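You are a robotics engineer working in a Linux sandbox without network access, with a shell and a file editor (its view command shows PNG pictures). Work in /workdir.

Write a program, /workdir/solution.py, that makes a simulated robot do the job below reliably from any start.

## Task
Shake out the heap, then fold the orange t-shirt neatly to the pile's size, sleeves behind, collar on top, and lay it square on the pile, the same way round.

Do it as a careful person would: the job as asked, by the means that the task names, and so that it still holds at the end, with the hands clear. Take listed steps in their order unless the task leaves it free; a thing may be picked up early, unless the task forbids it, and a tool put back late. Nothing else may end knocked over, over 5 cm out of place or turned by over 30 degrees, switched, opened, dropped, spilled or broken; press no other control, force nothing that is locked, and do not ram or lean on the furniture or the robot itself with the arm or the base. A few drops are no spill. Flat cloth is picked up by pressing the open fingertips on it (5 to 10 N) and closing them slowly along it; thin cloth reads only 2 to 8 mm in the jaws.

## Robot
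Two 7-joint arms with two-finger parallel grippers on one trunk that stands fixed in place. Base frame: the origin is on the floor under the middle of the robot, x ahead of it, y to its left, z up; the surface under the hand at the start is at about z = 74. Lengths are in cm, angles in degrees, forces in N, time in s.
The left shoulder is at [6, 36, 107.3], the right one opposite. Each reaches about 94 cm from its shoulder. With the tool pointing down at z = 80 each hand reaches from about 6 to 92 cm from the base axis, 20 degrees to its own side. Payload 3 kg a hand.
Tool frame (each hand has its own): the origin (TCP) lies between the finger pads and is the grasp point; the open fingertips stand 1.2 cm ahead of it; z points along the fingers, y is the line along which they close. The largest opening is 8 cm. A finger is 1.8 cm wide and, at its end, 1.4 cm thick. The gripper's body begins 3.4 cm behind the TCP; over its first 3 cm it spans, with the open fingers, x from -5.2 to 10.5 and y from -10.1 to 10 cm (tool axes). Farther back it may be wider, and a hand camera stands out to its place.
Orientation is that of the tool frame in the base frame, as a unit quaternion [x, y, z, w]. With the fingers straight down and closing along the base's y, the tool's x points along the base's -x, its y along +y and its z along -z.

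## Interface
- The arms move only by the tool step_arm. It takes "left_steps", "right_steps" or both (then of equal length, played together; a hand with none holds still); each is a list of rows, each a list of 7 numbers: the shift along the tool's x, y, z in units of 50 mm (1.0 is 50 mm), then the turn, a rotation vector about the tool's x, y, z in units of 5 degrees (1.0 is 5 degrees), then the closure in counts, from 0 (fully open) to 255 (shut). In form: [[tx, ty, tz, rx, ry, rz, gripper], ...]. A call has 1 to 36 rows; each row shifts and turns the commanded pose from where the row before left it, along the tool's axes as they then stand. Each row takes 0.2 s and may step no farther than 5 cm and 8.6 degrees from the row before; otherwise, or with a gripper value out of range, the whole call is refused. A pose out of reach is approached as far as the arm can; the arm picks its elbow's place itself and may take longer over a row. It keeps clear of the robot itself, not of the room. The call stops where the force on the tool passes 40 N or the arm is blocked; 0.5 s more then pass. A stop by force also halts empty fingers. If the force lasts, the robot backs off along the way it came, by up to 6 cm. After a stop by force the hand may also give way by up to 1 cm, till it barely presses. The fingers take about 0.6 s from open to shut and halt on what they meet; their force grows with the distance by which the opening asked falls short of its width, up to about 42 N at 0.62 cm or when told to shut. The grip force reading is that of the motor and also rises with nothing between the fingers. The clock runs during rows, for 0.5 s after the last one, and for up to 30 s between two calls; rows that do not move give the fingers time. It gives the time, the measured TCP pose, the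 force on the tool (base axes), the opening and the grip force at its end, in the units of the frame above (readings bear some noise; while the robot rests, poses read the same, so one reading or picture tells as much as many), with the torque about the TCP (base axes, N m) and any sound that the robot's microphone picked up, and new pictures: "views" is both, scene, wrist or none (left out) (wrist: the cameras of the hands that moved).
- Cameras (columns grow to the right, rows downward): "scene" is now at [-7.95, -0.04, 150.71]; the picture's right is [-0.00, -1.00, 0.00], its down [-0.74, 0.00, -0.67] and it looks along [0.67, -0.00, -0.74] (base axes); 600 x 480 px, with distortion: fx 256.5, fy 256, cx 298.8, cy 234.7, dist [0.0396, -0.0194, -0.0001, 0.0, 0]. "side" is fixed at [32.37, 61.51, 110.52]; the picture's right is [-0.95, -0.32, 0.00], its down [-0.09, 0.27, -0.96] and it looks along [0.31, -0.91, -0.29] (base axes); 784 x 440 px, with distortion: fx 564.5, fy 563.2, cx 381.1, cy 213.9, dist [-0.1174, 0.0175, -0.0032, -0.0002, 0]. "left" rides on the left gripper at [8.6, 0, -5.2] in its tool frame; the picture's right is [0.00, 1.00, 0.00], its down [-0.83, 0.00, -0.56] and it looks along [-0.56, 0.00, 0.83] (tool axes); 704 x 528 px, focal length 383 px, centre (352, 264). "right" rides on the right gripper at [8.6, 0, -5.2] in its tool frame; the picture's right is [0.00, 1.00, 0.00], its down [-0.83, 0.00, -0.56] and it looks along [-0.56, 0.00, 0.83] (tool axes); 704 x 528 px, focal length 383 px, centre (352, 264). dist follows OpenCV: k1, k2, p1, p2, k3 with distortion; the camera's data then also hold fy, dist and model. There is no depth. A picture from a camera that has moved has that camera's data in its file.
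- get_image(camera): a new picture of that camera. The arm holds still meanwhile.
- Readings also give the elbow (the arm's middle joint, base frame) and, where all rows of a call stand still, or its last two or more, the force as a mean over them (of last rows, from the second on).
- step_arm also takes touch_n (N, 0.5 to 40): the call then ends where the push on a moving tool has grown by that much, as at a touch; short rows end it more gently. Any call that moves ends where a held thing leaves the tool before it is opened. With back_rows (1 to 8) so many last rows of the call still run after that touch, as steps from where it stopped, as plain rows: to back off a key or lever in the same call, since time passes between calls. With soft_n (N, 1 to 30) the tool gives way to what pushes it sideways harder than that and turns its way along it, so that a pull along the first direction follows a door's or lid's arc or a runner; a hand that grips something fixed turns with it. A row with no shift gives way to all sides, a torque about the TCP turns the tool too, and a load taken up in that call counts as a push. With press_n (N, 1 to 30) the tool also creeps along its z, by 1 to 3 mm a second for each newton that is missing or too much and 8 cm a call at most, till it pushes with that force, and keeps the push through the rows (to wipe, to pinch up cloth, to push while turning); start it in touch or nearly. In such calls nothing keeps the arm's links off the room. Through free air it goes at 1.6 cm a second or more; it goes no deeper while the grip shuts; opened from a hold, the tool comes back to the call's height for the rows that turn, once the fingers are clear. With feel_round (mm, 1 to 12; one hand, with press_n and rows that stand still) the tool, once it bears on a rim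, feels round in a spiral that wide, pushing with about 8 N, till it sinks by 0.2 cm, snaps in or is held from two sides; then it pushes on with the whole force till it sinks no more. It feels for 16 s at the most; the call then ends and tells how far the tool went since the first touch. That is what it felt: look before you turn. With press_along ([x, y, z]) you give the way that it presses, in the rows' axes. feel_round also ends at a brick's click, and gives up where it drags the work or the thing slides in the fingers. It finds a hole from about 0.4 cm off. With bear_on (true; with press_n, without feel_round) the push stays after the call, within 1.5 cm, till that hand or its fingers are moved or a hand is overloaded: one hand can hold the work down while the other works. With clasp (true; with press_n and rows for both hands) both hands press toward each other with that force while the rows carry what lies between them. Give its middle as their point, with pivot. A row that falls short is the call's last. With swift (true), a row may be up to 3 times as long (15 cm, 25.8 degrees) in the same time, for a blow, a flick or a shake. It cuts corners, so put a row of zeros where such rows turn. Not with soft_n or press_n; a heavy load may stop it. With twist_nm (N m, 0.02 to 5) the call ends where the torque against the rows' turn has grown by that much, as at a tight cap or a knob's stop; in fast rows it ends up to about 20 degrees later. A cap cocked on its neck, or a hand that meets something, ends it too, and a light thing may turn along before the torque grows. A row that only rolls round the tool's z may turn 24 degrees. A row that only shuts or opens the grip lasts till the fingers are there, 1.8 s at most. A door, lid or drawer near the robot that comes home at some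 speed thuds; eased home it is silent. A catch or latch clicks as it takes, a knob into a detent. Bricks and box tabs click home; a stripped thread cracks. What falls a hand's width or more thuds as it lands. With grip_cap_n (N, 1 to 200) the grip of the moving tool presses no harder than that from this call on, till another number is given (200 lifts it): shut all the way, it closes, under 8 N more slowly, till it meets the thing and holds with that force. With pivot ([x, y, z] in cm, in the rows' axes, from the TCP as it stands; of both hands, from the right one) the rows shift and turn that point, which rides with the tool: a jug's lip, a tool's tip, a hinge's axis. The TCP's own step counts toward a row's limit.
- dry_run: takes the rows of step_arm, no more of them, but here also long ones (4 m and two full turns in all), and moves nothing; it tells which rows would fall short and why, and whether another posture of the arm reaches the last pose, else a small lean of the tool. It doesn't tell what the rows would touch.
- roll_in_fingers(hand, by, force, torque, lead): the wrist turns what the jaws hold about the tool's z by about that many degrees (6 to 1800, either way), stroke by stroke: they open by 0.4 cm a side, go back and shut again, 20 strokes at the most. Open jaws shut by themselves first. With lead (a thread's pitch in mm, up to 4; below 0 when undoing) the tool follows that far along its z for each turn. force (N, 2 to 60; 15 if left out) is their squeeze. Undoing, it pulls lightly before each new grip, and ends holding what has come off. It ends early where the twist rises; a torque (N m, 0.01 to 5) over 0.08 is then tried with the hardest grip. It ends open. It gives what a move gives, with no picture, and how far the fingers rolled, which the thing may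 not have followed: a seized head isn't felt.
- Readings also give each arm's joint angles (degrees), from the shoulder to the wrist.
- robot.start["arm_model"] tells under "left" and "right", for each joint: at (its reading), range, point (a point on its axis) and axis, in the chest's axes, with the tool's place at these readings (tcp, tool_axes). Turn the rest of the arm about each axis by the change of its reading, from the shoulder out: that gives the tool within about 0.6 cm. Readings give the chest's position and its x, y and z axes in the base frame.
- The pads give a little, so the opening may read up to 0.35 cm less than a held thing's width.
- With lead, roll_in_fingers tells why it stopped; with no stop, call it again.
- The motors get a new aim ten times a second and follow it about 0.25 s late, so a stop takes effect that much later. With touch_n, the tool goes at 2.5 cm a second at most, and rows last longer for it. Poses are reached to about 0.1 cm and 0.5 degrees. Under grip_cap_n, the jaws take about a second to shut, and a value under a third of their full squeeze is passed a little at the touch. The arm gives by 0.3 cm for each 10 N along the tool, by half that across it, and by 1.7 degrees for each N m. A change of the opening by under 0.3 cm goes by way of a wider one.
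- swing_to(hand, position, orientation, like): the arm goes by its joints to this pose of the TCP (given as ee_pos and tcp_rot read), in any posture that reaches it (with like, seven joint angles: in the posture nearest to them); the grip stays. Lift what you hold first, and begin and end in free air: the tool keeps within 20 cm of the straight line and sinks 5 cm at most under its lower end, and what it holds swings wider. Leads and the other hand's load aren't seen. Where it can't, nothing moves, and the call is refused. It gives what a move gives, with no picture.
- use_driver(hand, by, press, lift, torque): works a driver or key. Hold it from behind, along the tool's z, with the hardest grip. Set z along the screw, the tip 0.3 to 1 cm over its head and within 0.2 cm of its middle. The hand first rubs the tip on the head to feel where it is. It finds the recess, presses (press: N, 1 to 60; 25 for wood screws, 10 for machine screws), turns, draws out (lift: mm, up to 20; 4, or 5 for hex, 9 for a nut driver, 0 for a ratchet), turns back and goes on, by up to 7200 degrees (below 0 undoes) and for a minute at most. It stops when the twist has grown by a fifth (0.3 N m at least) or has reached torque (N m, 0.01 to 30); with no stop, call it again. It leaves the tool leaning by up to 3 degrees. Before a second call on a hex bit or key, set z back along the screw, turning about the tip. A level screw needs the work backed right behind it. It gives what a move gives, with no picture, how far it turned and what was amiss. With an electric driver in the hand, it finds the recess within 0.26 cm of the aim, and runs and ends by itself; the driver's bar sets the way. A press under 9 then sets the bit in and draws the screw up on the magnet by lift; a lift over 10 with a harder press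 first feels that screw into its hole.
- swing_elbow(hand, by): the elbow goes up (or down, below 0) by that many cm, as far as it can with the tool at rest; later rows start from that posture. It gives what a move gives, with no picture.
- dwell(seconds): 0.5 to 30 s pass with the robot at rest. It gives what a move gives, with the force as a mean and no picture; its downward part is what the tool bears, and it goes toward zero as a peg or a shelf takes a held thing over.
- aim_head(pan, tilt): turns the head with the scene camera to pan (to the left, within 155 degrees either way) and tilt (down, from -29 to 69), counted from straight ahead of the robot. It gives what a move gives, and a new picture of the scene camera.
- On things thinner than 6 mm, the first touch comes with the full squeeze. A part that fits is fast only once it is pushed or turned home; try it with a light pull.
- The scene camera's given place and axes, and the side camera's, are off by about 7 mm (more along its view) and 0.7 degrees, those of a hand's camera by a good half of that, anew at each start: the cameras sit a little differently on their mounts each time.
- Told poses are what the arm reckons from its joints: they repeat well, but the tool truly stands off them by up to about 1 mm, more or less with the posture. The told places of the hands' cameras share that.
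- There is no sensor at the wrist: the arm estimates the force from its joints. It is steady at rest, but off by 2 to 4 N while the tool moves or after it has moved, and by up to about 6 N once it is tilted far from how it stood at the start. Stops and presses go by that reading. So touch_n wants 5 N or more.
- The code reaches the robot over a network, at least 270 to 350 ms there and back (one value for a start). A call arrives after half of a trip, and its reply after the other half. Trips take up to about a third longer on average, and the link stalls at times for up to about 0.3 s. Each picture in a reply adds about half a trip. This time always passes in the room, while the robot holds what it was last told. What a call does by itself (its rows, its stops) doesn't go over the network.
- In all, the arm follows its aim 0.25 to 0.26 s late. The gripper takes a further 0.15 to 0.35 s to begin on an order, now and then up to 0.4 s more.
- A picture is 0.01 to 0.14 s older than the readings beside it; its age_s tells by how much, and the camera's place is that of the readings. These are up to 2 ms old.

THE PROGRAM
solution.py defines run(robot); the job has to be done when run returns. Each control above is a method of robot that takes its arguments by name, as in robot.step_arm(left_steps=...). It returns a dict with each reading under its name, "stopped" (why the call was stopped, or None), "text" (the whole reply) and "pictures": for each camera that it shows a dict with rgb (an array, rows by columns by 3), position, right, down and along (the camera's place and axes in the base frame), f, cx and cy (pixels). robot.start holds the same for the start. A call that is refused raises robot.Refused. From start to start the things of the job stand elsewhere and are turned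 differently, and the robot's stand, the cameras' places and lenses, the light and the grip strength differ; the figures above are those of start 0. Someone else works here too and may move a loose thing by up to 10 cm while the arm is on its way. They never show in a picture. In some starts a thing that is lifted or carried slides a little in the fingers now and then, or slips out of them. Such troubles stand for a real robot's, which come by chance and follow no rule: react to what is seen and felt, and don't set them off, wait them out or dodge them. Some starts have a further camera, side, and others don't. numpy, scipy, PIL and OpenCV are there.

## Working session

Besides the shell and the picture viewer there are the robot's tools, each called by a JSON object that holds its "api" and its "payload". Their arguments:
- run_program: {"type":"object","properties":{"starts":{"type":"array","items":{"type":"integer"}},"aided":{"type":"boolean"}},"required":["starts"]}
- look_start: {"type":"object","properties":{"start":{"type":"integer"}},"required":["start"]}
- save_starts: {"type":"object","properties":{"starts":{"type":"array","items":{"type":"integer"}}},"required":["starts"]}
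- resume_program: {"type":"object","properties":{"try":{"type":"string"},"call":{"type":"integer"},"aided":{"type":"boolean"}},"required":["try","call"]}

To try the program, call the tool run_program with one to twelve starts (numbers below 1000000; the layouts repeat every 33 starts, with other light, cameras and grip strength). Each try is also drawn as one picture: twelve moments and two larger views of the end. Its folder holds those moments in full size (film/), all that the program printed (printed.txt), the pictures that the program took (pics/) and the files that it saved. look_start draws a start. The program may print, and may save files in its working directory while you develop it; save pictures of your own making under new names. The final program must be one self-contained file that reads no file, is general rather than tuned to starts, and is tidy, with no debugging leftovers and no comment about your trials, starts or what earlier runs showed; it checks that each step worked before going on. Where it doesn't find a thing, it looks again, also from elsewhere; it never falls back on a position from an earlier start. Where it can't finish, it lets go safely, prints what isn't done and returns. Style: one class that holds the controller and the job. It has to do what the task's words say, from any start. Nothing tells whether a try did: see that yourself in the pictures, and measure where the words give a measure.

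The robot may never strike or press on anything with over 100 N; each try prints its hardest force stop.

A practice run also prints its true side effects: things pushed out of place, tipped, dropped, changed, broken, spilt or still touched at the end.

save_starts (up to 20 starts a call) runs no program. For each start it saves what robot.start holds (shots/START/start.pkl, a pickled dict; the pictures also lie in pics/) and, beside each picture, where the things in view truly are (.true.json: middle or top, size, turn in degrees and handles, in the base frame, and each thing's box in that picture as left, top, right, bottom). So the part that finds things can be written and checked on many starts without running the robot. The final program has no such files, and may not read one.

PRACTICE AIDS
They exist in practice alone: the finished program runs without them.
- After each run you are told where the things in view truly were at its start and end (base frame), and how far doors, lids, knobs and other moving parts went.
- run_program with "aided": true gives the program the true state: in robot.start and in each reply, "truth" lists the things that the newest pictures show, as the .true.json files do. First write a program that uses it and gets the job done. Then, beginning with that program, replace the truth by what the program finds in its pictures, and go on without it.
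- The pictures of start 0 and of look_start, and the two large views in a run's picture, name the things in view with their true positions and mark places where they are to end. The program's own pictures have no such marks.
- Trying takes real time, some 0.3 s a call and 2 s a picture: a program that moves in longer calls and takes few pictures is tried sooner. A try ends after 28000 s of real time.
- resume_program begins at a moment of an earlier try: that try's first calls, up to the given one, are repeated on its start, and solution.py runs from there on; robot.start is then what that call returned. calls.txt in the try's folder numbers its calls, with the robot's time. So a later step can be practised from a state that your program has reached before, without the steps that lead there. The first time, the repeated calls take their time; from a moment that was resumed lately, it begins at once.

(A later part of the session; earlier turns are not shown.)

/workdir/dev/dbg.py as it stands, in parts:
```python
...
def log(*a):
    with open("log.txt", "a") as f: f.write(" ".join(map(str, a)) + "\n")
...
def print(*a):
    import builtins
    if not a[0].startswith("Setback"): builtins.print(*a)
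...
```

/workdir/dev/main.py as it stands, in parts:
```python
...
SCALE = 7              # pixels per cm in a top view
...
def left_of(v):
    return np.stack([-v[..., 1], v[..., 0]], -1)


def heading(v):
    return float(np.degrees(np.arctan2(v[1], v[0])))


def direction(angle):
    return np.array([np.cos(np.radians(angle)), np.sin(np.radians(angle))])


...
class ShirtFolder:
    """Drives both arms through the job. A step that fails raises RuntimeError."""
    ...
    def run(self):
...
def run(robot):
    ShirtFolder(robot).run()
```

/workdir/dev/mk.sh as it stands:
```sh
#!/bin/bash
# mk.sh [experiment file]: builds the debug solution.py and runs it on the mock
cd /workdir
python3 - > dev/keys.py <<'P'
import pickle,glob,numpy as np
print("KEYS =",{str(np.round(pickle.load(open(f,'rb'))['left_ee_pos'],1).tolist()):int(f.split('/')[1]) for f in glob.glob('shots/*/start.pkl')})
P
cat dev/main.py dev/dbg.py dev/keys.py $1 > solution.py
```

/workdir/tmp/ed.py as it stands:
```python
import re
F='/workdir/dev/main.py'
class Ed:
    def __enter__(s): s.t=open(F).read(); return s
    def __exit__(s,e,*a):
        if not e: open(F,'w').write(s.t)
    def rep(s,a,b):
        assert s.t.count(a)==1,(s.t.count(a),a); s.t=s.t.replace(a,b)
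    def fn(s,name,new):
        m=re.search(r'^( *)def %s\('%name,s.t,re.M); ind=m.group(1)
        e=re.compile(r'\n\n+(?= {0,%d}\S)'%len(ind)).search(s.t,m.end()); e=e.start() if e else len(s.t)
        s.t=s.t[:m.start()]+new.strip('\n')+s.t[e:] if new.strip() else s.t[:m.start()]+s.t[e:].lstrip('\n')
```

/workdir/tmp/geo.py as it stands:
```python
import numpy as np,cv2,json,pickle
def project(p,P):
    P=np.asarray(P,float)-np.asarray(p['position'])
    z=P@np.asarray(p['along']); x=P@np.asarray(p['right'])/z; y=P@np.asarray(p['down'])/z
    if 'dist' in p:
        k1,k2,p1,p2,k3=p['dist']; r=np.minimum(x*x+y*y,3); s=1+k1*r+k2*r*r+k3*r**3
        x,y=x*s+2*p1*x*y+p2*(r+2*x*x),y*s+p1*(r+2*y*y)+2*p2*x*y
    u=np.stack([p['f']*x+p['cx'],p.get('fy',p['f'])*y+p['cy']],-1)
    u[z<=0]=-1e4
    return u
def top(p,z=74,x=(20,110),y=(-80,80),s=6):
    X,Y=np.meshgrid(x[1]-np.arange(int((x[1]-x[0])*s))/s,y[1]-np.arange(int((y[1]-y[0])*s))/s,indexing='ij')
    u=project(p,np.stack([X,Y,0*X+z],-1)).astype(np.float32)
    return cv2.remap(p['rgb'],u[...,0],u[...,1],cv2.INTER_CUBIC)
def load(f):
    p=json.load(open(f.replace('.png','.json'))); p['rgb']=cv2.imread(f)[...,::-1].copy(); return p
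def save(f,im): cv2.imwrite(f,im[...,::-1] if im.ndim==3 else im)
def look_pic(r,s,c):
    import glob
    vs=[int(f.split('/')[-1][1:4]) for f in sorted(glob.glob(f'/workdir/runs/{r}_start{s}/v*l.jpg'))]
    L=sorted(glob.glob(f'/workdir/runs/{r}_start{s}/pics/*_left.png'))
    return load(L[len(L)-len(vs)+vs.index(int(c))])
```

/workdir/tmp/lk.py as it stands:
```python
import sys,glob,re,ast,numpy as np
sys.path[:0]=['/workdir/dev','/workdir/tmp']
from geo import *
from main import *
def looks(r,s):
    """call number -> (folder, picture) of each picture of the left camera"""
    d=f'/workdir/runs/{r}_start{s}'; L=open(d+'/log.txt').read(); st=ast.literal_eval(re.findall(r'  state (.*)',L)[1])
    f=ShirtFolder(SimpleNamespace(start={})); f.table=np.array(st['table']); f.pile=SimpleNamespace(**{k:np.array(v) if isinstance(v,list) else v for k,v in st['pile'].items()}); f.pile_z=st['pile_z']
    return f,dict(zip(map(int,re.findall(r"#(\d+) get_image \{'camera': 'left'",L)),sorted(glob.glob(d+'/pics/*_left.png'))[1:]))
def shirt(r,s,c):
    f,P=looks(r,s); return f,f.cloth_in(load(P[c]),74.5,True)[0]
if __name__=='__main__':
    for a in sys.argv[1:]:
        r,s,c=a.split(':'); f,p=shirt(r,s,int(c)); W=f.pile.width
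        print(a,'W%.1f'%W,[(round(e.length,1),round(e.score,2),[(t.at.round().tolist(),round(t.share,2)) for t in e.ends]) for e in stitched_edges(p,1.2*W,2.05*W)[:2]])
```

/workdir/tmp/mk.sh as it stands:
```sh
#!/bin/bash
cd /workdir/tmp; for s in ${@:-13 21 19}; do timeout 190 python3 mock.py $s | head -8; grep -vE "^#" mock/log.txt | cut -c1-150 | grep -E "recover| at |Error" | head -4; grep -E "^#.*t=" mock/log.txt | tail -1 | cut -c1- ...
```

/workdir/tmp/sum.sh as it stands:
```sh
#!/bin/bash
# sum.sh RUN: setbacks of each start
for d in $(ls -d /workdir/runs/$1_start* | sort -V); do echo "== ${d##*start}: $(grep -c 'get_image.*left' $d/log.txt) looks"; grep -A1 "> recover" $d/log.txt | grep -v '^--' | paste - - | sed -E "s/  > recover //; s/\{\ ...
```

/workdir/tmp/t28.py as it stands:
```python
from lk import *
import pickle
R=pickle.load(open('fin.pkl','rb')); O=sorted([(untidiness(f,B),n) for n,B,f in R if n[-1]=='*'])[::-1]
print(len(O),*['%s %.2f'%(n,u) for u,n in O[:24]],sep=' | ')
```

```bash
cd /workdir/tmp; python3 - <<'P'
from ed import Ed
with Ed() as e:
    e.rep('''                   np.count_nonzero(below_collar) / SCALE ** 2 / 2.2]).max()''','''                   0.4 / max(frame.notch, 0.1), np.count_nonzero(below_collar) / SCALE ** 2 / 2.2]).max()''')
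P
python3 t28.py | cut -c1-200; cd ..; cat > dev/x9.py <<'P'
_unt = untidiness
def untidiness(s, p):
    u = _unt(s, p); log("  = untidy %.2f" % u); return u
ERR = [(1.8, 0, 0), (0, 0, 7), (-1.8, 0, 0), (0, 0, -7), (1.4, 1, 5), (0, 1.8, 0), (1.4, -1, -5), (0, -1.8, 0)]
def experiment(robot, no):
    global LIMIT; LIMIT = 1450
    job = ShirtFolder(robot)
    find, lay, square, n = job.find_pile, job.lay_on_pile, job.square_up, [0]
    def lay_on_pile(p):
        find(); true = job.pile; a, b, r = e = ERR[(no + 3 * n[0]) % 8] if n[0] < 2 else (0, 0, 0); n[0] += 1; log("MISPLACE", e)
        job.pile = SimpleNamespace(**{**vars(true), "centre": true.centre + a * true.axis + b * left_of(true.axis), "axis": direction(heading(true.axis) + r)})
        job.find_pile = lambda: None
        try: lay(p)
        finally: job.pile, job.find_pile = true, find
    def square_up(tolerance):
        try: square(tolerance); log("ACCEPTED")
        except RuntimeError: log("REJECTED")
        if n[0] == 1: raise RuntimeError("forced redo")
    job.lay_on_pile, job.square_up = lay_on_pile, square_up
    job.run()
P
bash dev/mk.sh dev/x9.py; bash tmp/mk.sh 21 | head
```

```text
70 | 31:53d* 3.19 | 39:9028c* 1.99 | 31:43a* 1.10 | 38:128b* 1.10 | 39:8026b* 1.07 | 33:109a* 1.05 | 31:42b* 1.03 | 33:102b* 0.96 | 31:58b* 0.95 | 39:20000c* 0.94 | 38:141a* 0.94 | 35:116a* 0.91 | 33:
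EXC TimeoutError('sim limit')
  > recover ['forced redo'] {}
    at ['run', 'square_up'] | []
  > recover ['the shirt would not come flat'] {}
    at ['run', 'spread'] | []
#890 [53s t=1450.8] touch | r [56.1, -15.1, 80.3] F[0, 0, 0]
```

{"api": "run_program", "payload": {"starts": [2,4,6,7,8,9,15,17,19,21,24,29], "aided": true}}

```text
start 2: the program ran to its end; ended at 1206 s after 408 calls; force stops 0; side effects: none; picture: runs/041_start2/film.png
truly, at the start (base frame, cm): orange painting t-shirt middle [58.7, -0.4, 76.2], its own corners (two of the hem, then the upper outer ends) [[53.8, -2.9, 74.3], [59.1, 0.2, 74.2], [62.2, -6.5, 74.1], [53.9, 10.9, 74.2]], the middle of its top edge [63.2, 3.3, 74.2], 22% lying open; folded orange t-shirt middle [55.5, -26.2, 78.1], turned -107.0 degrees; folded orange t-shirt middle [56.5, -26.1, 76.0], turned -110.0 degrees; shirt pile board middle [56.2, -26.0, 74.5], turned -108.0 degrees
truly, at the end (base frame, cm): orange painting t-shirt middle [54.5, -24.9, 80.5], its own corners (two of the hem, then the upper outer ends) [[63.6, -23.0, 79.6], [61.4, -29.9, 79.3], [59.9, -24.4, 80.5], [56.0, -30.0, 80.1]], the middle of its top edge [66.1, -28.7, 79.4], 28% lying open; folded orange t-shirt middle [55.6, -26.3, 78.1], turned -107.0 degrees; folded orange t-shirt middle [56.5, -26.1, 76.0], turned -110.0 degrees; shirt pile board middle [56.2, -26.0, 74.5], turned -108.0 degrees

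start 4: the program ran to its end; ended at 993 s after 339 calls; force stops 0; side effects: none; picture: runs/041_start4/film.png
truly, at the start (base frame, cm): orange painting t-shirt middle [58.6, 9.6, 76.2], its own corners (two of the hem, then the upper outer ends) [[53.4, 7.6, 74.3], [59.0, 10.1, 74.2], [61.5, 3.2, 74.1], [54.9, 21.3, 74.2]], the middle of its top edge [63.4, 12.8, 74.2], 22% lying open; folded orange t-shirt middle [55.9, -24.5, 78.1], turned -95.0 degrees; folded orange t-shirt middle [56.9, -24.6, 76.0], turned -97.0 degrees; shirt pile board middle [56.5, -24.1, 74.5], turned -96.0 degrees
truly, at the end (base frame, cm): orange painting t-shirt middle [54.4, -25.5, 80.4], its own corners (two of the hem, then the upper outer ends) [[64.4, -22.7, 80.5], [63.0, -29.5, 79.6], [58.9, -20.4, 81.2], [55.6, -30.4, 80.0]], the middle of its top edge [66.0, -25.4, 79.3], 27% lying open; folded orange t-shirt middle [55.9, -24.4, 78.1], turned -95.0 degrees; folded orange t-shirt middle [56.9, -24.6, 76.0], turned -97.0 degrees; shirt pile board middle [56.5, -24.0, 74.5], turned -96.0 degrees

start 6: the program ran to its end; ended at 988 s after 327 calls; force stops 0; side effects: none; picture: runs/041_start6/film.png
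truly, at the start (base frame, cm): orange painting t-shirt middle [69.1, 10.4, 76.2], its own corners (two of the hem, then the upper outer ends) [[63.8, 8.9, 74.3], [69.6, 10.9, 74.2], [71.4, 3.8, 74.1], [66.6, 22.4, 74.2]], the middle of its top edge [74.2, 13.1, 74.2], 22% lying open; folded orange t-shirt middle [68.0, -22.6, 78.1], turned -60.0 degrees; folded orange t-shirt middle [68.6, -22.2, 76.0], turned -63.0 degrees; shirt pile board middle [68.2, -22.0, 74.5], turned -61.0 degrees
truly, at the end (base frame, cm): orange painting t-shirt middle [67.2, -23.0, 80.4], its own corners (two of the hem, then the upper outer ends) [[72.7, -15.5, 80.0], [76.2, -19.8, 79.3], [67.1, -16.1, 81.1], [71.7, -25.7, 80.0]], the middle of its top edge [77.5, -15.8, 79.1], 28% lying open; folded orange t-shirt middle [68.0, -22.7, 78.1], turned -60.0 degrees; folded orange t-shirt middle [68.6, -22.2, 76.0], turned -63.0 degrees; shirt pile board middle [68.2, -22.0, 74.5], turned -61.0 degrees

start 7: the program ran to its end; ended at 963 s after 325 calls; force stops 0; side effects: none; picture: runs/041_start7/film.png
truly, at the start (base frame, cm): orange painting t-shirt middle [70.6, -18.7, 76.2], its own corners (two of the hem, then the upper outer ends) [[65.4, -20.7, 74.3], [71.0, -18.2, 74.2], [73.5, -25.1, 74.1], [67.0, -7.0, 74.2]], the middle of its top edge [75.4, -15.5, 74.2], 22% lying open; folded orange t-shirt middle [68.0, -48.9, 78.1], turned -61.0 degrees; folded orange t-shirt middle [68.6, -48.4, 76.0], turned -63.0 degrees; shirt pile board middle [68.3, -48.2, 74.5], turned -62.0 degrees
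truly, at the end (base frame, cm): orange painting t-shirt middle [66.9, -49.8, 80.4], its own corners (two of the hem, then the upper outer ends) [[71.6, -42.2, 79.5], [76.8, -48.3, 79.4], [68.4, -43.8, 81.1], [70.4, -53.3, 80.0]], the middle of its top edge [78.0, -43.3, 79.3], 29% lying open; folded orange t-shirt middle [68.1, -48.9, 78.1], turned -61.0 degrees; folded orange t-shirt middle [68.7, -48.4, 76.0], turned -63.0 degrees; shirt pile board middle [68.3, -48.2, 74.5], turned -62.0 degrees

start 8: the program ran to its end; ended at 1000 s after 336 calls; force stops 0; side effects: none; picture: runs/041_start8/film.png
truly, at the start (base frame, cm): orange painting t-shirt middle [66.5, 10.2, 76.2], its own corners (two of the hem, then the upper outer ends) [[61.9, 7.2, 74.3], [66.8, 10.8, 74.2], [70.6, 4.5, 74.1], [60.5, 21.0, 74.2]], the middle of its top edge [70.6, 14.3, 74.2], 22% lying open; folded orange t-shirt middle [62.7, -26.6, 78.1], turned -75.0 degrees; folded orange t-shirt middle [63.7, -25.4, 76.0], turned -78.0 degrees; shirt pile board middle [63.1, -26.1, 74.5], turned -76.0 degrees
truly, at the end (base frame, cm): orange painting t-shirt middle [61.5, -26.9, 80.3], its own corners (two of the hem, then the upper outer ends) [[70.0, -21.6, 80.0], [72.3, -29.1, 79.7], [63.7, -20.6, 80.5], [64.6, -31.8, 80.2]], the middle of its top edge [73.4, -25.3, 79.3], 27% lying open; folded orange t-shirt middle [62.7, -26.7, 78.1], turned -75.0 degrees; folded orange t-shirt middle [63.7, -25.4, 76.0], turned -78.0 degrees; shirt pile board middle [63.1, -26.1, 74.5], turned -76.0 degrees

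start 9: the program ran to its end; ended at 1026 s after 355 calls; force stops 1, the hardest at 40 N; side effects: none; picture: runs/041_start9/film.png
truly, at the start (base frame, cm): orange painting t-shirt middle [58.0, 10.5, 76.2], its own corners (two of the hem, then the upper outer ends) [[53.4, 7.4, 74.3], [58.3, 11.2, 74.2], [62.2, 4.9, 74.1], [51.9, 21.2, 74.2]], the middle of its top edge [62.0, 14.7, 74.2], 22% lying open; folded orange t-shirt middle [59.3, -26.7, 78.1], turned -94.0 degrees; folded orange t-shirt middle [60.3, -26.8, 76.0], turned -97.0 degrees; shirt pile board middle [59.9, -26.2, 74.5], turned -96.0 degrees
truly, at the end (base frame, cm): orange painting t-shirt middle [57.9, -26.2, 80.5], its own corners (two of the hem, then the upper outer ends) [[67.5, -21.1, 79.8], [65.0, -31.0, 79.6], [62.4, -20.2, 81.2], [60.8, -31.2, 80.6]], the middle of its top edge [69.9, -26.8, 79.4], 28% lying open; folded orange t-shirt middle [59.3, -26.7, 78.1], turned -94.0 degrees; folded orange t-shirt middle [60.3, -26.8, 76.0], turned -97.0 degrees; shirt pile board middle [59.9, -26.2, 74.5], turned -96.0 degrees

start 15: the program ran to its end; ended at 1247 s after 416 calls; force stops 0; side effects: none; picture: runs/041_start15/film.png
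truly, at the start (base frame, cm): orange painting t-shirt middle [64.6, 0.3, 76.2], its own corners (two of the hem, then the upper outer ends) [[59.3, -1.5, 74.3], [65.0, 0.8, 74.2], [67.2, -6.2, 74.1], [61.4, 12.2, 74.2]], the middle of its top edge [69.5, 3.3, 74.2], 22% lying open; folded orange t-shirt middle [58.8, -28.1, 78.1], turned -122.0 degrees; folded orange t-shirt middle [59.6, -27.8, 76.0], turned -124.0 degrees; shirt pile board middle [59.5, -27.9, 74.5], turned -123.0 degrees
truly, at the end (base frame, cm): orange painting t-shirt middle [57.3, -26.0, 80.3], its own corners (two of the hem, then the upper outer ends) [[67.1, -24.7, 79.5], [56.2, -34.7, 79.3], [64.7, -23.9, 81.0], [56.8, -31.7, 80.8]], the middle of its top edge [70.2, -30.6, 79.3], 31% lying open; folded orange t-shirt middle [58.8, -28.0, 78.1], turned -122.0 degrees; folded orange t-shirt middle [59.6, -27.8, 76.0], turned -124.0 degrees; shirt pile board middle [59.5, -27.9, 74.5], turned -123.0 degrees

start 17: the program ran to its end; ended at 1045 s after 348 calls; force stops 4, the hardest at 40 N; side effects: none; picture: runs/041_start17/film.png
truly, at the start (base frame, cm): orange painting t-shirt middle [62.0, -9.4, 76.2], its own corners (two of the hem, then the upper outer ends) [[56.8, -11.3, 74.3], [62.4, -8.9, 74.2], [64.8, -15.8, 74.1], [58.5, 2.4, 74.1]], the middle of its top edge [66.8, -6.3, 74.2], 22% lying open; folded orange t-shirt middle [64.3, -39.5, 78.1], turned -119.0 degrees; folded orange t-shirt middle [65.2, -39.2, 76.0], turned -121.0 degrees; shirt pile board middle [65.0, -39.3, 74.5], turned -120.0 degrees
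truly, at the end (base frame, cm): orange painting t-shirt middle [63.5, -37.6, 80.5], its own corners (two of the hem, then the upper outer ends) [[73.4, -37.2, 79.3], [66.3, -44.6, 80.3], [69.7, -33.4, 81.7], [63.9, -38.2, 79.7]], the middle of its top edge [74.3, -44.2, 79.3], 28% lying open; folded orange t-shirt middle [64.3, -39.5, 78.1], turned -119.0 degrees; folded orange t-shirt middle [65.1, -39.1, 76.0], turned -121.0 degrees; shirt pile board middle [65.0, -39.3, 74.5], turned -120.0 degrees

start 19: the program ran to its end; ended at 1372 s after 444 calls; force stops 2, the hardest at 40 N; side effects: none; picture: runs/041_start19/film.png
truly, at the start (base frame, cm): orange painting t-shirt middle [66.4, -24.4, 76.2], its own corners (two of the hem, then the upper outer ends) [[61.3, -26.6, 74.3], [66.8, -23.8, 74.2], [69.5, -30.7, 74.1], [62.2, -12.8, 74.2]], the middle of its top edge [71.0, -21.0, 74.2], 22% lying open; folded orange t-shirt middle [62.6, -62.7, 78.1], turned -81.0 degrees; folded orange t-shirt middle [63.7, -61.6, 76.0], turned -84.0 degrees; shirt pile board middle [63.1, -62.2, 74.5], turned -82.0 degrees
truly, at the end (base frame, cm): orange painting t-shirt middle [64.1, -64.0, 80.5], its own corners (two of the hem, then the upper outer ends) [[69.8, -60.8, 79.5], [70.7, -68.9, 79.9], [69.4, -59.9, 81.1], [62.8, -65.8, 80.2]], the middle of its top edge [76.9, -65.6, 77.5], 26% lying open; folded orange t-shirt middle [62.6, -62.7, 78.1], turned -81.0 degrees; folded orange t-shirt middle [63.7, -61.6, 76.0], turned -84.0 degrees; shirt pile board middle [63.0, -62.2, 74.5], turned -82.0 degrees

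start 21: the program ran to its end; ended at 1090 s after 361 calls; force stops 0; side effects: none; picture: runs/041_start21/film.png
truly, at the start (base frame, cm): orange painting t-shirt middle [61.0, 9.7, 76.2], its own corners (two of the hem, then the upper outer ends) [[56.1, 7.0, 74.3], [61.3, 10.3, 74.2], [64.7, 3.8, 74.1], [55.6, 20.8, 74.1]], the middle of its top edge [65.2, 13.6, 74.2], 22% lying open; folded orange t-shirt middle [61.3, -17.8, 78.1], turned -111.0 degrees; folded orange t-shirt middle [62.2, -17.4, 76.0], turned -114.0 degrees; shirt pile board middle [61.9, -17.5, 74.5], turned -112.0 degrees
truly, at the end (base frame, cm): orange painting t-shirt middle [60.1, -17.1, 80.5], its own corners (two of the hem, then the upper outer ends) [[68.6, -16.2, 80.1], [66.3, -24.4, 80.5], [65.6, -13.4, 81.3], [62.1, -22.0, 80.5]], the middle of its top edge [71.3, -21.4, 79.8], 28% lying open; folded orange t-shirt middle [61.2, -17.8, 78.1], turned -111.0 degrees; folded orange t-shirt middle [62.2, -17.4, 76.0], turned -114.0 degrees; shirt pile board middle [61.9, -17.5, 74.5], turned -112.0 degrees

start 24: the program ran to its end; ended at 1084 s after 361 calls; force stops 0; side effects: none; picture: runs/041_start24/film.png
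truly, at the start (base frame, cm): orange painting t-shirt middle [52.9, 0.7, 76.2], its own corners (two of the hem, then the upper outer ends) [[47.6, -1.1, 74.3], [53.3, 1.2, 74.2], [55.4, -5.8, 74.1], [49.8, 12.6, 74.2]], the middle of its top edge [57.8, 3.7, 74.2], 22% lying open; folded orange t-shirt middle [56.1, -27.2, 78.1], turned -94.0 degrees; folded orange t-shirt middle [57.1, -27.3, 76.0], turned -97.0 degrees; shirt pile board middle [56.6, -26.8, 74.5], turned -95.0 degrees
truly, at the end (base frame, cm): orange painting t-shirt middle [54.5, -26.6, 80.6], its own corners (two of the hem, then the upper outer ends) [[60.7, -23.9, 79.3], [61.1, -33.2, 79.4], [60.0, -21.8, 80.3], [56.3, -31.7, 79.9]], the middle of its top edge [66.9, -29.9, 79.3], 28% lying open; folded orange t-shirt middle [56.0, -27.2, 78.1], turned -94.0 degrees; folded orange t-shirt middle [57.0, -27.3, 76.0], turned -97.0 degrees; shirt pile board middle [56.6, -26.8, 74.5], turned -95.0 degrees

start 29: the program ran to its end; ended at 1453 s after 459 calls; force stops 0; side effects: none; picture: runs/041_start29/film.png
truly, at the start (base frame, cm): orange painting t-shirt middle [66.8, -9.0, 76.2], its own corners (two of the hem, then the upper outer ends) [[61.8, -11.4, 74.3], [67.2, -8.4, 74.2], [70.1, -15.2, 74.1], [62.3, 2.5, 74.2]], the middle of its top edge [71.3, -5.5, 74.2], 22% lying open; folded orange t-shirt middle [68.5, -48.6, 78.1], turned -84.0 degrees; folded orange t-shirt middle [69.7, -47.8, 76.0], turned -87.0 degrees; shirt pile board middle [68.9, -48.0, 74.5], turned -86.0 degrees
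truly, at the end (base frame, cm): orange painting t-shirt middle [63.8, 12.8, 74.8], its own corners (two of the hem, then the upper outer ends) [[42.3, -0.7, 74.3], [41.9, 24.9, 74.6], [71.3, 25.9, 74.1], [69.5, 0.6, 74.1]], the middle of its top edge [83.4, 11.7, 74.2], 78% lying open
EXC TimeoutError('sim limit')
```

```bash
cd /workdir; cp dev/main_v36.py solution.py; bash tmp/sum.sh 041 170; cd tmp; cat > t29.py <<'P'
from lk import *
for d in sorted(glob.glob(f'/workdir/runs/{sys.argv[1]}_start*'),key=lambda d:int(d.split('start')[1])):
    s=''
    for l in open(d+'/log.txt'):
        if l.startswith('  state'): p=ast.literal_eval(l[8:])['pile']; A=np.array([p['axis'],left_of(np.array(p['axis']))])
        if l.startswith('MISPLACE'): s+='\n%3s %-16s'%(d.split('start')[1],l[9:].strip())
        if l.startswith('  = top') and s and not s.endswith('ED'):
            t=ast.literal_eval(l[8:]); s+=' | %4.1f %4.1f r%3.0f %4.1fx%.1f'%(*A@(np.array(t['centre'])-p['centre']),heading(A@t['axis']),t['length'],t['width'])
        if l.startswith(('  = untidy','ACC','REJ')): s+=' '+l.strip(' =\n')
    print(s[1:])
P
python3 t29.py 041; grep -H "NOTE" ../runs/041_*/log.txt | cut -c9-220 | head
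```

```text
== 2: 24 looks
[forced redo]  [run, square_up] | []
== 4: 22 looks
[forced redo]  [run, square_up] | []
== 6: 21 looks
[forced redo]  [run, square_up] | []
== 7: 20 looks
[forced redo]  [run, square_up] | []
== 8: 22 looks
[forced redo]  [run, square_up] | []
== 9: 23 looks
[forced redo]  [run, square_up] | []
== 15: 26 looks
[forced redo]  [run, square_up] | []
== 17: 22 looks
[forced redo]  [run, square_up] | []
== 19: 28 looks
[forced redo]  [run, square_up] | []
== 21: 23 looks
[forced redo]  [run, square_up] | []
== 24: 23 looks
[forced redo]  [run, square_up] | []
== 29: 30 looks
[forced redo]  [run, square_up] | []
[the first fold came out uneven]  [run, fold] | []
TimeoutError: sim limit
  2 (-1.8, 0, 0)     | -1.4  0.2 r -2 24.2x19.6 | -1.1  0.0 r -2 24.5x19.2 | -0.7  0.1 r -2 24.6x19.3 | -0.5  0.1 r -2 24.7x19.2 untidy 0.95 ACCEPTED
  2 (0, 1.8, 0)      | -0.6  1.2 r -4 24.3x20.3 | -0.2  0.9 r -3 24.5x19.5 |  0.1  0.3 r -4 24.5x19.7 untidy 0.90 ACCEPTED
  4 (1.4, 1, 5)      |  0.9  0.8 r  3 23.1x19.2 untidy 0.93 ACCEPTED
  4 (0, -1.8, 0)     | -0.3 -1.4 r  1 23.1x20.4 | -0.0 -0.9 r  1 22.9x19.4 untidy 0.67 ACCEPTED
  6 (1.4, -1, -5)    |  1.9 -0.6 r -3 24.9x19.2 REJECTED
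  6 (0, 0, 7)        |  0.5 -0.3 r  4 23.6x18.8 untidy 0.70 ACCEPTED
  7 (0, -1.8, 0)     |  0.1 -1.1 r  2 23.3x19.6 | -0.0 -0.9 r  0 22.9x19.5 untidy 3.38 REJECTED
  7 (-1.8, 0, 0)     | -1.4 -0.0 r -1 23.8x18.9 | -0.9  0.1 r -2 23.6x18.7 |  0.3 -0.1 r  0 23.9x18.7 untidy 0.73 ACCEPTED
  8 (1.8, 0, 0)      |  1.4 -0.1 r  1 23.8x18.2 |  0.5 -0.2 r  1 23.0x18.2 untidy 0.55 ACCEPTED
  8 (0, 0, -7)       |  0.2 -0.1 r -3 23.3x19.2 untidy 0.70 ACCEPTED
  9 (0, 0, 7)        |  0.2 -0.2 r  7 23.8x19.2 |  0.3  0.3 r  4 23.5x18.9 untidy 1.86 REJECTED
  9 (1.4, 1, 5)      |  0.9  0.7 r  3 24.1x19.4 |  0.0  0.1 r  2 23.4x19.1 untidy 0.61 ACCEPTED
 15 (0, -1.8, 0)     |  0.1 -1.0 r  2 22.9x19.6 | -0.1 -0.9 r -0 22.4x19.4 untidy 0.65 ACCEPTED
 15 (-1.8, 0, 0)     | -1.5 -0.2 r -2 24.1x20.5 | -0.6 -0.1 r -1 24.7x20.7 |  0.1 -0.1 r -0 25.1x20.8 untidy 4.00 REJECTED
 17 (0, 0, 7)        |  0.3  0.1 r  6 23.8x18.7 | -0.3 -0.3 r  3 23.8x18.7 untidy 0.73 ACCEPTED
 17 (1.4, 1, 5)      |  1.0  0.8 r -0 24.1x19.0 |  0.2  0.2 r  2 24.0x18.8 untidy 0.83 ACCEPTED
 19 (0, 0, -7)       |  1.2  0.2 r -7 23.3x18.9 |  0.5  0.1 r -6 22.9x18.3 |  0.3  0.0 r -6 22.7x18.4 |  0.2  0.0 r -5 22.7x18.6 untidy 1.10 REJECTED
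 19 (1.4, -1, -5)    |  2.3 -1.1 r  2 25.0x19.6 REJECTED
 21 (0, 1.8, 0)      |  0.7  0.9 r  3 23.6x19.9 |  0.1  0.1 r  1 23.1x20.3 untidy 0.69 ACCEPTED
 21 (1.8, 0, 0)      |  1.3 -0.3 r  0 23.6x19.4 | -0.0  0.0 r  0 23.6x19.3 untidy 0.76 ACCEPTED
 24 (1.8, 0, 0)      |  1.2  0.2 r  1 23.1x17.8 |  0.4 -0.1 r  1 22.8x18.0 untidy 0.61 ACCEPTED
 24 (0, 0, -7)       |  0.3  0.4 r -3 24.5x18.6 untidy 1.10 REJECTED
 29 (0, 1.8, 0)      |  0.1  1.1 r  2 24.6x20.2 |  0.1  0.8 r  3 24.4x20.1 untidy 1.01 REJECTED
```

```bash
cd /workdir; ls; wc dev/main.py solution.py; sed -n 1,330p dev/main.py
```

```text
dev
pics
runs
shots
solution.py
start0
tmp
  946  5697 48561 dev/main.py
  925  5506 47053 solution.py
 1871 11203 95614 total
"""Shake out a heaped t-shirt, fold it to the size of the pile and lay it on the pile.

Lengths are in cm and angles in degrees, in the robot's base frame.
"""
from contextlib import suppress
from itertools import combinations, permutations, product
from types import SimpleNamespace

import cv2
import numpy as np
from scipy import ndimage as ndi
from scipy.spatial.transform import Rotation as Rot

HANDS = ("left", "right")
SHOULDER = {"left": np.array([6.0, 36.0, 107.3]), "right": np.array([6.0, -36.0, 107.3])}
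VIEW_YAW = {"left": -90.0, "right": 160.0}
FINGERTIP = 1.2        # fingertips ahead of the TCP
EMPTY_GAP = 0.08       # shut fingers that read less hold nothing
TABLE_Z = 74.0
GRIPPER_BODY = [(x, side * y, -3.4) for x, y in ((-2, 10), (2, 10), (10.5, 2)) for side in (-1, 1)]
CAMERA_PITCH = 34.0    # between a hand's camera and its fingers
SCALE = 7              # pixels per cm in a top view
MAP_CORNER = np.array([125.0, 100.0])
MAP_SIZE = (110, 200)
PARTS = {"at": slice(0, 2), "z": 2, "yaw": 3, "lean": slice(4, 6), "opening": 6}
STEP = 0.5             # between the points of an outline


def unit(v):
    return v / np.maximum(np.linalg.norm(v, axis=-1, keepdims=True), 1e-9)


def left_of(v):
    return np.stack([-v[..., 1], v[..., 0]], -1)


def heading(v):
    return float(np.degrees(np.arctan2(v[1], v[0])))


def direction(angle):
    return np.array([np.cos(np.radians(angle)), np.sin(np.radians(angle))])


def nearest_turn(angle, near, period=180.0):
    """The angle, changed by whole periods, that lies nearest to `near`."""
    return near + (angle - near + period / 2) % period - period / 2


def tangents(outline):
    return unit(np.roll(outline, -3, 0) - np.roll(outline, 3, 0))


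def to_cm(pixels):
    return MAP_CORNER - np.asarray(pixels, float)[..., ::-1] / SCALE


def to_pixels(points):
    return (MAP_CORNER - np.asarray(points, float))[..., ::-1] * SCALE


def sample(image, points):
    """A top view's values at points of the table."""
    pixels = to_pixels(points)
    return ndi.map_coordinates(image, [pixels[..., 1], pixels[..., 0]], order=1)


def colours_at(picture, points):
    """What a picture shows at a grid of points in the base frame; black outside of it."""
    ray = points - np.asarray(picture["position"])
    depth = np.maximum(ray @ np.asarray(picture["along"]), 1e-3)
    x, y = ray @ np.asarray(picture["right"]) / depth, ray @ np.asarray(picture["down"]) / depth
    if picture.get("dist") is not None:
        k1, k2, p1, p2, k3 = picture["dist"]
        r = np.minimum(x * x + y * y, 3.0)
        gain = 1 + k1 * r + k2 * r ** 2 + k3 * r ** 3
        x, y = (x * gain + 2 * p1 * x * y + p2 * (r + 2 * x * x),
                y * gain + 2 * p2 * x * y + p1 * (r + 2 * y * y))
    column = np.clip(picture["f"] * x + picture["cx"], -9, 9999)
    row = np.clip((picture.get("fy") or picture["f"]) * y + picture["cy"], -9, 9999)
    return cv2.remap(np.asarray(picture["rgb"], np.uint8), column.astype(np.float32),
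                     row.astype(np.float32), cv2.INTER_LINEAR)


def top_view(picture, z):
    """A picture as a map of the level plane at height z."""
    rows, columns = np.indices((MAP_SIZE[0] * SCALE, MAP_SIZE[1] * SCALE))
    plane = to_cm(np.stack([columns, rows], -1))
    return colours_at(picture, np.dstack([plane, np.full(rows.shape, z)]))


def disc(radius):
    size = 2 * round(radius * SCALE) + 1
    return cv2.getStructuringElement(cv2.MORPH_ELLIPSE, (size, size))


def cloth_masks(image):
    """Where a top view shows orange cloth, print included, and where it is as pale as the print."""
    red, green, blue = cv2.split(cv2.GaussianBlur(image.astype(np.float32), (0, 0), 0.8) + 3)
    orange = ((red > 0.98 * green) & (red > 1.65 * blue) & (red > 35)).astype(np.uint8)
    orange = cv2.morphologyEx(orange, cv2.MORPH_OPEN, disc(0.45))
    if not orange.any():
        return orange, orange
    near = cv2.dilate(orange, disc(2.5))
    pale = near & (red > 0.8 * np.median(red[orange > 0])) & (blue > 0.55 * red)
    warmer_than_table = red > 1.13 * np.median((red / green)[near > orange]) * green
    printed = cv2.morphologyEx(pale & warmer_than_table, cv2.MORPH_OPEN, disc(0.3))
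    return cv2.morphologyEx(orange | printed, cv2.MORPH_CLOSE, disc(0.6)), pale


def patches(mask, least_area):
    """The separate patches of a top view's mask, with their holes filled, largest first."""
    found = []
    for contour in cv2.findContours(mask, cv2.RETR_EXTERNAL, cv2.CHAIN_APPROX_NONE)[0]:
        area = cv2.contourArea(contour) / SCALE ** 2
        if area < least_area:
            continue
        filled = cv2.drawContours(np.zeros_like(mask), [contour], 0, 1, -1)
        line = ndi.gaussian_filter1d(to_cm(contour[:, 0]), 1.5, axis=0, mode="wrap")
        if cv2.contourArea(line.astype(np.float32), True) < 0:
            line = line[::-1]
        line = np.vstack([line, line[:1]])
        run = np.r_[0, np.cumsum(np.linalg.norm(np.diff(line, axis=0), axis=1))]
        even = np.arange(0, run[-1], STEP)
        outline = np.stack([np.interp(even, run, line[:, k]) for k in (0, 1)], 1)
        centre = to_cm(np.argwhere(filled).mean(0)[::-1])
        found.append(SimpleNamespace(mask=filled, outline=outline, area=area, centre=centre))
    return sorted(found, key=lambda patch: -patch.area)


def table_bounds(image):
    """The lowest and the highest x and y of the green table top in the middle of a top view."""
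    tint = np.log(cv2.GaussianBlur(image.astype(np.float32), (0, 0), 4) + 3)
    tint = tint[..., 1] - tint[..., 0]
    rows, columns = np.array(tint.shape) // 3
    green = tint > np.median(tint[rows:-rows // 2, columns:-columns]) - 0.11
    top = patches(cv2.morphologyEx(green.astype(np.uint8), cv2.MORPH_OPEN, disc(2.0)), 0)[0]
    return np.percentile(top.outline, [3, 97], axis=0)


def cloth_around(patch, points, radius):
    """The share of cloth in a circle around each point, and the way in which most of it lies."""
    span = np.linspace(-radius, radius, 25)
    around = np.stack(np.meshgrid(span, span), -1).reshape(-1, 2)
    around = around[np.linalg.norm(around, axis=1) <= radius]
    inside = sample(patch.mask.astype(np.float32), points[..., None, :] + around)
    return inside.mean(-1), unit(inside @ around)


def corners(patch):
    """The tips of an outline, with their way inward and the share of cloth around them."""
    share, inward = cloth_around(patch, patch.outline, 3)
    share = ndi.gaussian_filter1d(share, 1.0, mode="wrap")
    tips = np.flatnonzero((share == ndi.minimum_filter1d(share, 11, mode="wrap")) & (share < 0.44))
    return [SimpleNamespace(index=i, at=patch.outline[i], inward=inward[i], share=share[i]) for i in tips]


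def stitching(patch, image):
    """How clearly a dark line of stitches runs inside each point of an outline."""
    shade = ndi.gaussian_filter(np.log(image[..., :2].sum(-1, dtype=np.float32) + 10), 0.6)
    line = ndi.gaussian_filter1d(patch.outline, 1.0, axis=0, mode="wrap")
    inward = left_of(tangents(line))
    depths = np.arange(0.5, 2.95, 0.1)
    band = sample(shade, line[:, None] + depths[:, None] * inward[:, None])
    band = ndi.uniform_filter1d(band, 7, axis=0, mode="wrap")
    dip = np.minimum(band[:, :-10], band[:, 10:]) - band[:, 5:-5]
    return np.clip(dip.max(1) / 0.05, 0, 1)


def stitched_edges(patch, shortest, longest):
    """The straight pieces of an outline from corner to corner, the most like a hem first."""
    stitched, edges = stitching(patch, patch.image), []
    for first, last in permutations(corners(patch), 2):
        piece = np.arange(first.index, first.index + (last.index - first.index) % len(stitched))
        chord = np.linalg.norm(last.at - first.at)
        if max(shortest, 0.9 * len(piece) * STEP) < chord < longest:
            bulge = (patch.outline.take(piece, 0, mode="wrap") - first.at) @ left_of(last.at - first.at) / chord
            score = (stitched.take(piece, mode="wrap").mean() - 5 * max(first.share + last.share - 0.74, 0)
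                     - 0.2 * max(np.ptp(bulge) - 2, 0))
            edges.append(SimpleNamespace(ends=(first, last), length=chord, score=score))
    return sorted(edges, key=lambda edge: -edge.score)


def frame_of(patch, near):
    """The rectangle around a patch; its axis is the side's direction nearest to `near`.

    Its notch is the depth of the hollow, such as a collar makes, in the side that the axis points at.
    """
    quarter_turns = (tangents(patch.outline) @ (1, 1j)) ** 4
    axis = direction(nearest_turn(np.angle(quarter_turns.sum(), deg=True) / 4, near, 90))
    axes = np.array([axis, left_of(axis)])
    low, high = np.percentile(patch.outline @ axes.T, [1, 99], axis=0)
    length, width = high - low
    along, across = (patch.outline @ axes.T - (low + high) / 2).T
    return SimpleNamespace(centre=(low + high) / 2 @ axes, axis=axis, length=length, width=width, area=patch.area,
                           fill=patch.area / length / width, notch=length / 2 - along[np.abs(across) < 1].max())


def overlap(one, other):
    return np.count_nonzero(one & other) / np.count_nonzero(one | other)


def collar_of(shirt, along):
    """The middle of the hollow at that end of an outline where `along` is greatest."""
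    hull, top = cv2.convexHull(shirt.outline.astype(np.float32)), shirt.outline[along > along.max() - 3.5]
    depths = np.array([cv2.pointPolygonTest(hull, point.tolist(), True) for point in top])
    return np.average(top, axis=0, weights=depths ** 4 + 1e-3)


def measure_flat(shirt, hem):
    """An open shirt's outline along and across its middle line, and its worst flaw in cm; or None."""
    edge = hem[1].at - hem[0].at
    along = (shirt.outline - hem[0].at) @ left_of(unit(edge))
    if along.max() < 1.18 * np.linalg.norm(edge):
        return None
    sides = shirt.outline[np.abs(along - 9) < 2]
    waist = (sides[(sides @ edge).argmin()] + sides[(sides @ edge).argmax()]) / 2
    axis = unit(collar_of(shirt, along) - waist)
    axes = np.array([axis, -left_of(axis)])
    along, across = ((shirt.outline - waist) @ axes.T).T
    width = 2 * np.median(np.abs(across[np.abs(along) < 3]))
    hem_at = np.percentile(along, 8)
    along, origin = along - hem_at, waist + hem_at * axis
    body = (np.abs(across) < 0.36 * width) | (along < 0.6 * width)
    expected = origin + np.vstack([np.c_[along, -across][body], (0, width / 2), (0, -width / 2)]) @ axes
    uneven = np.linalg.norm(expected[:, None] - shirt.outline, axis=2).min(1).max()
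    flaw = max(uneven, 1.37 * width - along.max(), along.max() / 1.39 - width)
    return SimpleNamespace(origin=origin, axes=axes, along=along, across=across, length=along.max(), collar=0,
                           hem_width=width, flaw=flaw, face_up=shirt.face_up)


def find_hem(shirt, folded_width):
    """The hem's two corners, and the shirt's measures if it lies open; None for what is missing."""
    edges = stitched_edges(shirt, 1.4 * folded_width, 2.05 * folded_width)
    flats = [(edge.ends, flat) for edge in edges if (flat := measure_flat(shirt, edge.ends)) and flat.flaw < 5.5]
    if flats:
        return min(flats, key=lambda found: found[1].flaw)
    hems = [edge.ends for edge in edges if edge.score > 0.68 and edge.length > 1.47 * folded_width]
    return (hems[0] if hems else None), None


def rated_corners(shirt, folded_width, let_go_at):
    """The corners, rated by how like a stitched corner, best a cuff's, they look or looked before.

    A corner that has been held four times running is left out.
    """
    tips, stitched = corners(shirt), stitching(shirt, shirt.image)
    cuffs = stitched_edges(shirt, 0.3 * folded_width, 0.6 * folded_width)
    for tip in tips:
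        earlier = [held for at, held in let_go_at if np.linalg.norm(tip.at - at) < 7]
        tip.times_held = max((held.times_held + 1 for held in earlier), default=0)
        tip.seam = max(stitched.take(tip.index + way * np.arange(4, 24), mode="wrap").mean() for way in (1, -1))
        tip.cuff = max([0, *(held.cuff for held in earlier),
                        *(edge.score for edge in cuffs for end in edge.ends if end.index == tip.index)])
        bluntness = 4 * max(tip.share, 0.36) + 8 * max(cloth_around(shirt, tip.at, 8)[0], 0.3)
        tip.rating = 0.7 * (tip.cuff + max(tip.seam, 0.8 * bool(earlier))) - bluntness
    return [tip for tip in tips if tip.times_held < 4]


def measure_strip(shirt):
    """A shirt's outline along and across its folded near edge, counted from its right end."""
    normal = left_of(tangents(shirt.outline))
    near_edge = shirt.outline[(normal[:, 0] > 0.9) & (shirt.outline[:, 0] < shirt.centre[0])]
    origin, axis = line_through(near_edge if len(near_edge) > 5 else shirt.outline, (0, 1))
    axes = np.array([axis, -left_of(axis)])
    along, across = ((shirt.outline - origin) @ axes.T).T
    end = np.percentile(along, 6)
    along = along - end
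    return SimpleNamespace(origin=origin + end * axis, axes=axes, along=along, across=across, length=along.max(),
                           collar=(collar_of(shirt, along) - origin) @ axes[1], face_up=shirt.face_up,
                           hem_width=across[np.abs(along - 2.5) < 1].max(initial=0),
                           waist_width=across[along < 14].max(), frame=frame_of(shirt, heading(axis)))


def creases(shirt):
    """The points, one for each pixel, where narrow shadows lie on a patch away from its edge and its print."""
    red, green, _ = cv2.split(np.log(cv2.GaussianBlur(shirt.image.astype(np.float32), (0, 0), 1.3) + 10))
    tint = red - green - np.median((red - green)[shirt.mask > 0])
    plain = cv2.erode(((tint > -0.08) & (tint < 0.3)).astype(np.uint8), disc(0.7))
    shadow = cv2.morphologyEx(red, cv2.MORPH_BLACKHAT, disc(0.7)) > 0.13
    return to_cm(np.argwhere(shadow & plain & cv2.erode(shirt.mask, disc(1.5)))[:, ::-1])


def untidiness(shirt, pile):
    """A folded shirt's worst fault in size, shape, turn, collar or smoothness; below 1 it is neat."""
    frame = frame_of(shirt, heading(pile.axis))
    along, across = ((shirt.outline - frame.centre) @ np.array([frame.axis, left_of(frame.axis)]).T).T
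    collar_ends = [across[np.where(np.abs(across - side) < 3.2, along, 0).argmax()] for side in (-4.8, 4.8)]
    below_collar = np.linalg.norm(creases(shirt) - frame.centre - frame.length / 2 * frame.axis, axis=1) > 9
    return np.abs([(frame.length - pile.length) / 2, (frame.width - pile.width) / 2, (1 - frame.fill) / 0.125,
                   frame.axis @ left_of(pile.axis) / np.sin(np.radians(6)), np.mean(collar_ends) / 1.7,
                   0.4 / max(frame.notch, 0.1), np.count_nonzero(below_collar) / SCALE ** 2 / 2.2]).max()


def line_through(points, near):
    """A point and the direction, on the side of `near`, of the line that most points lie on."""
    fit = cv2.fitLine(points.astype(np.float32), cv2.DIST_L1, 0, 0.01, 0.01).ravel().astype(float)
    return fit[2:], fit[:2] * np.sign(fit[:2] @ near)


def orientation(yaw, lean):
    """The fingers point down, are turned by yaw and then swing out along the vector `lean`."""
    return (Rot.from_rotvec([lean[1], -lean[0], 0], degrees=True)
            * Rot.from_euler("yz", [180, yaw], degrees=True))


def lowest_height(yaw, lean):
    """How low the TCP may go before the gripper's body meets the table."""
    return TABLE_Z + 0.5 - orientation(yaw, lean).apply(GRIPPER_BODY)[:, 2].min()


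def easy_yaw(hand, at):
    """The yaw in the middle of a wrist's range."""
    return heading(at - SHOULDER[hand][:2]) + (-45 if hand == "left" else 45)


def in_reach(hand, at, z, lean):
    fingers = orientation(0, lean).apply([0, 0, 1])
    flange = np.r_[at, z] - 20.7 * fingers - SHOULDER[hand]
    return 25 < np.hypot(flange @ fingers, np.linalg.norm(np.cross(flange, fingers)) - 8.8) < 69.5


def spot(hand, at, z, lean=(0, 0), **more):
    """A waypoint, with as much further lean from or to the shoulder as the arm needs."""
    outward = unit(at - SHOULDER[hand][:2])
    leans = [lean + outward * angle for angle in sorted(range(-40, 56, 2), key=abs)]
    lean = next((each for each in leans if in_reach(hand, at, z, each)), leans[-1])
    return dict(at=at, z=z, lean=lean, **more)
```

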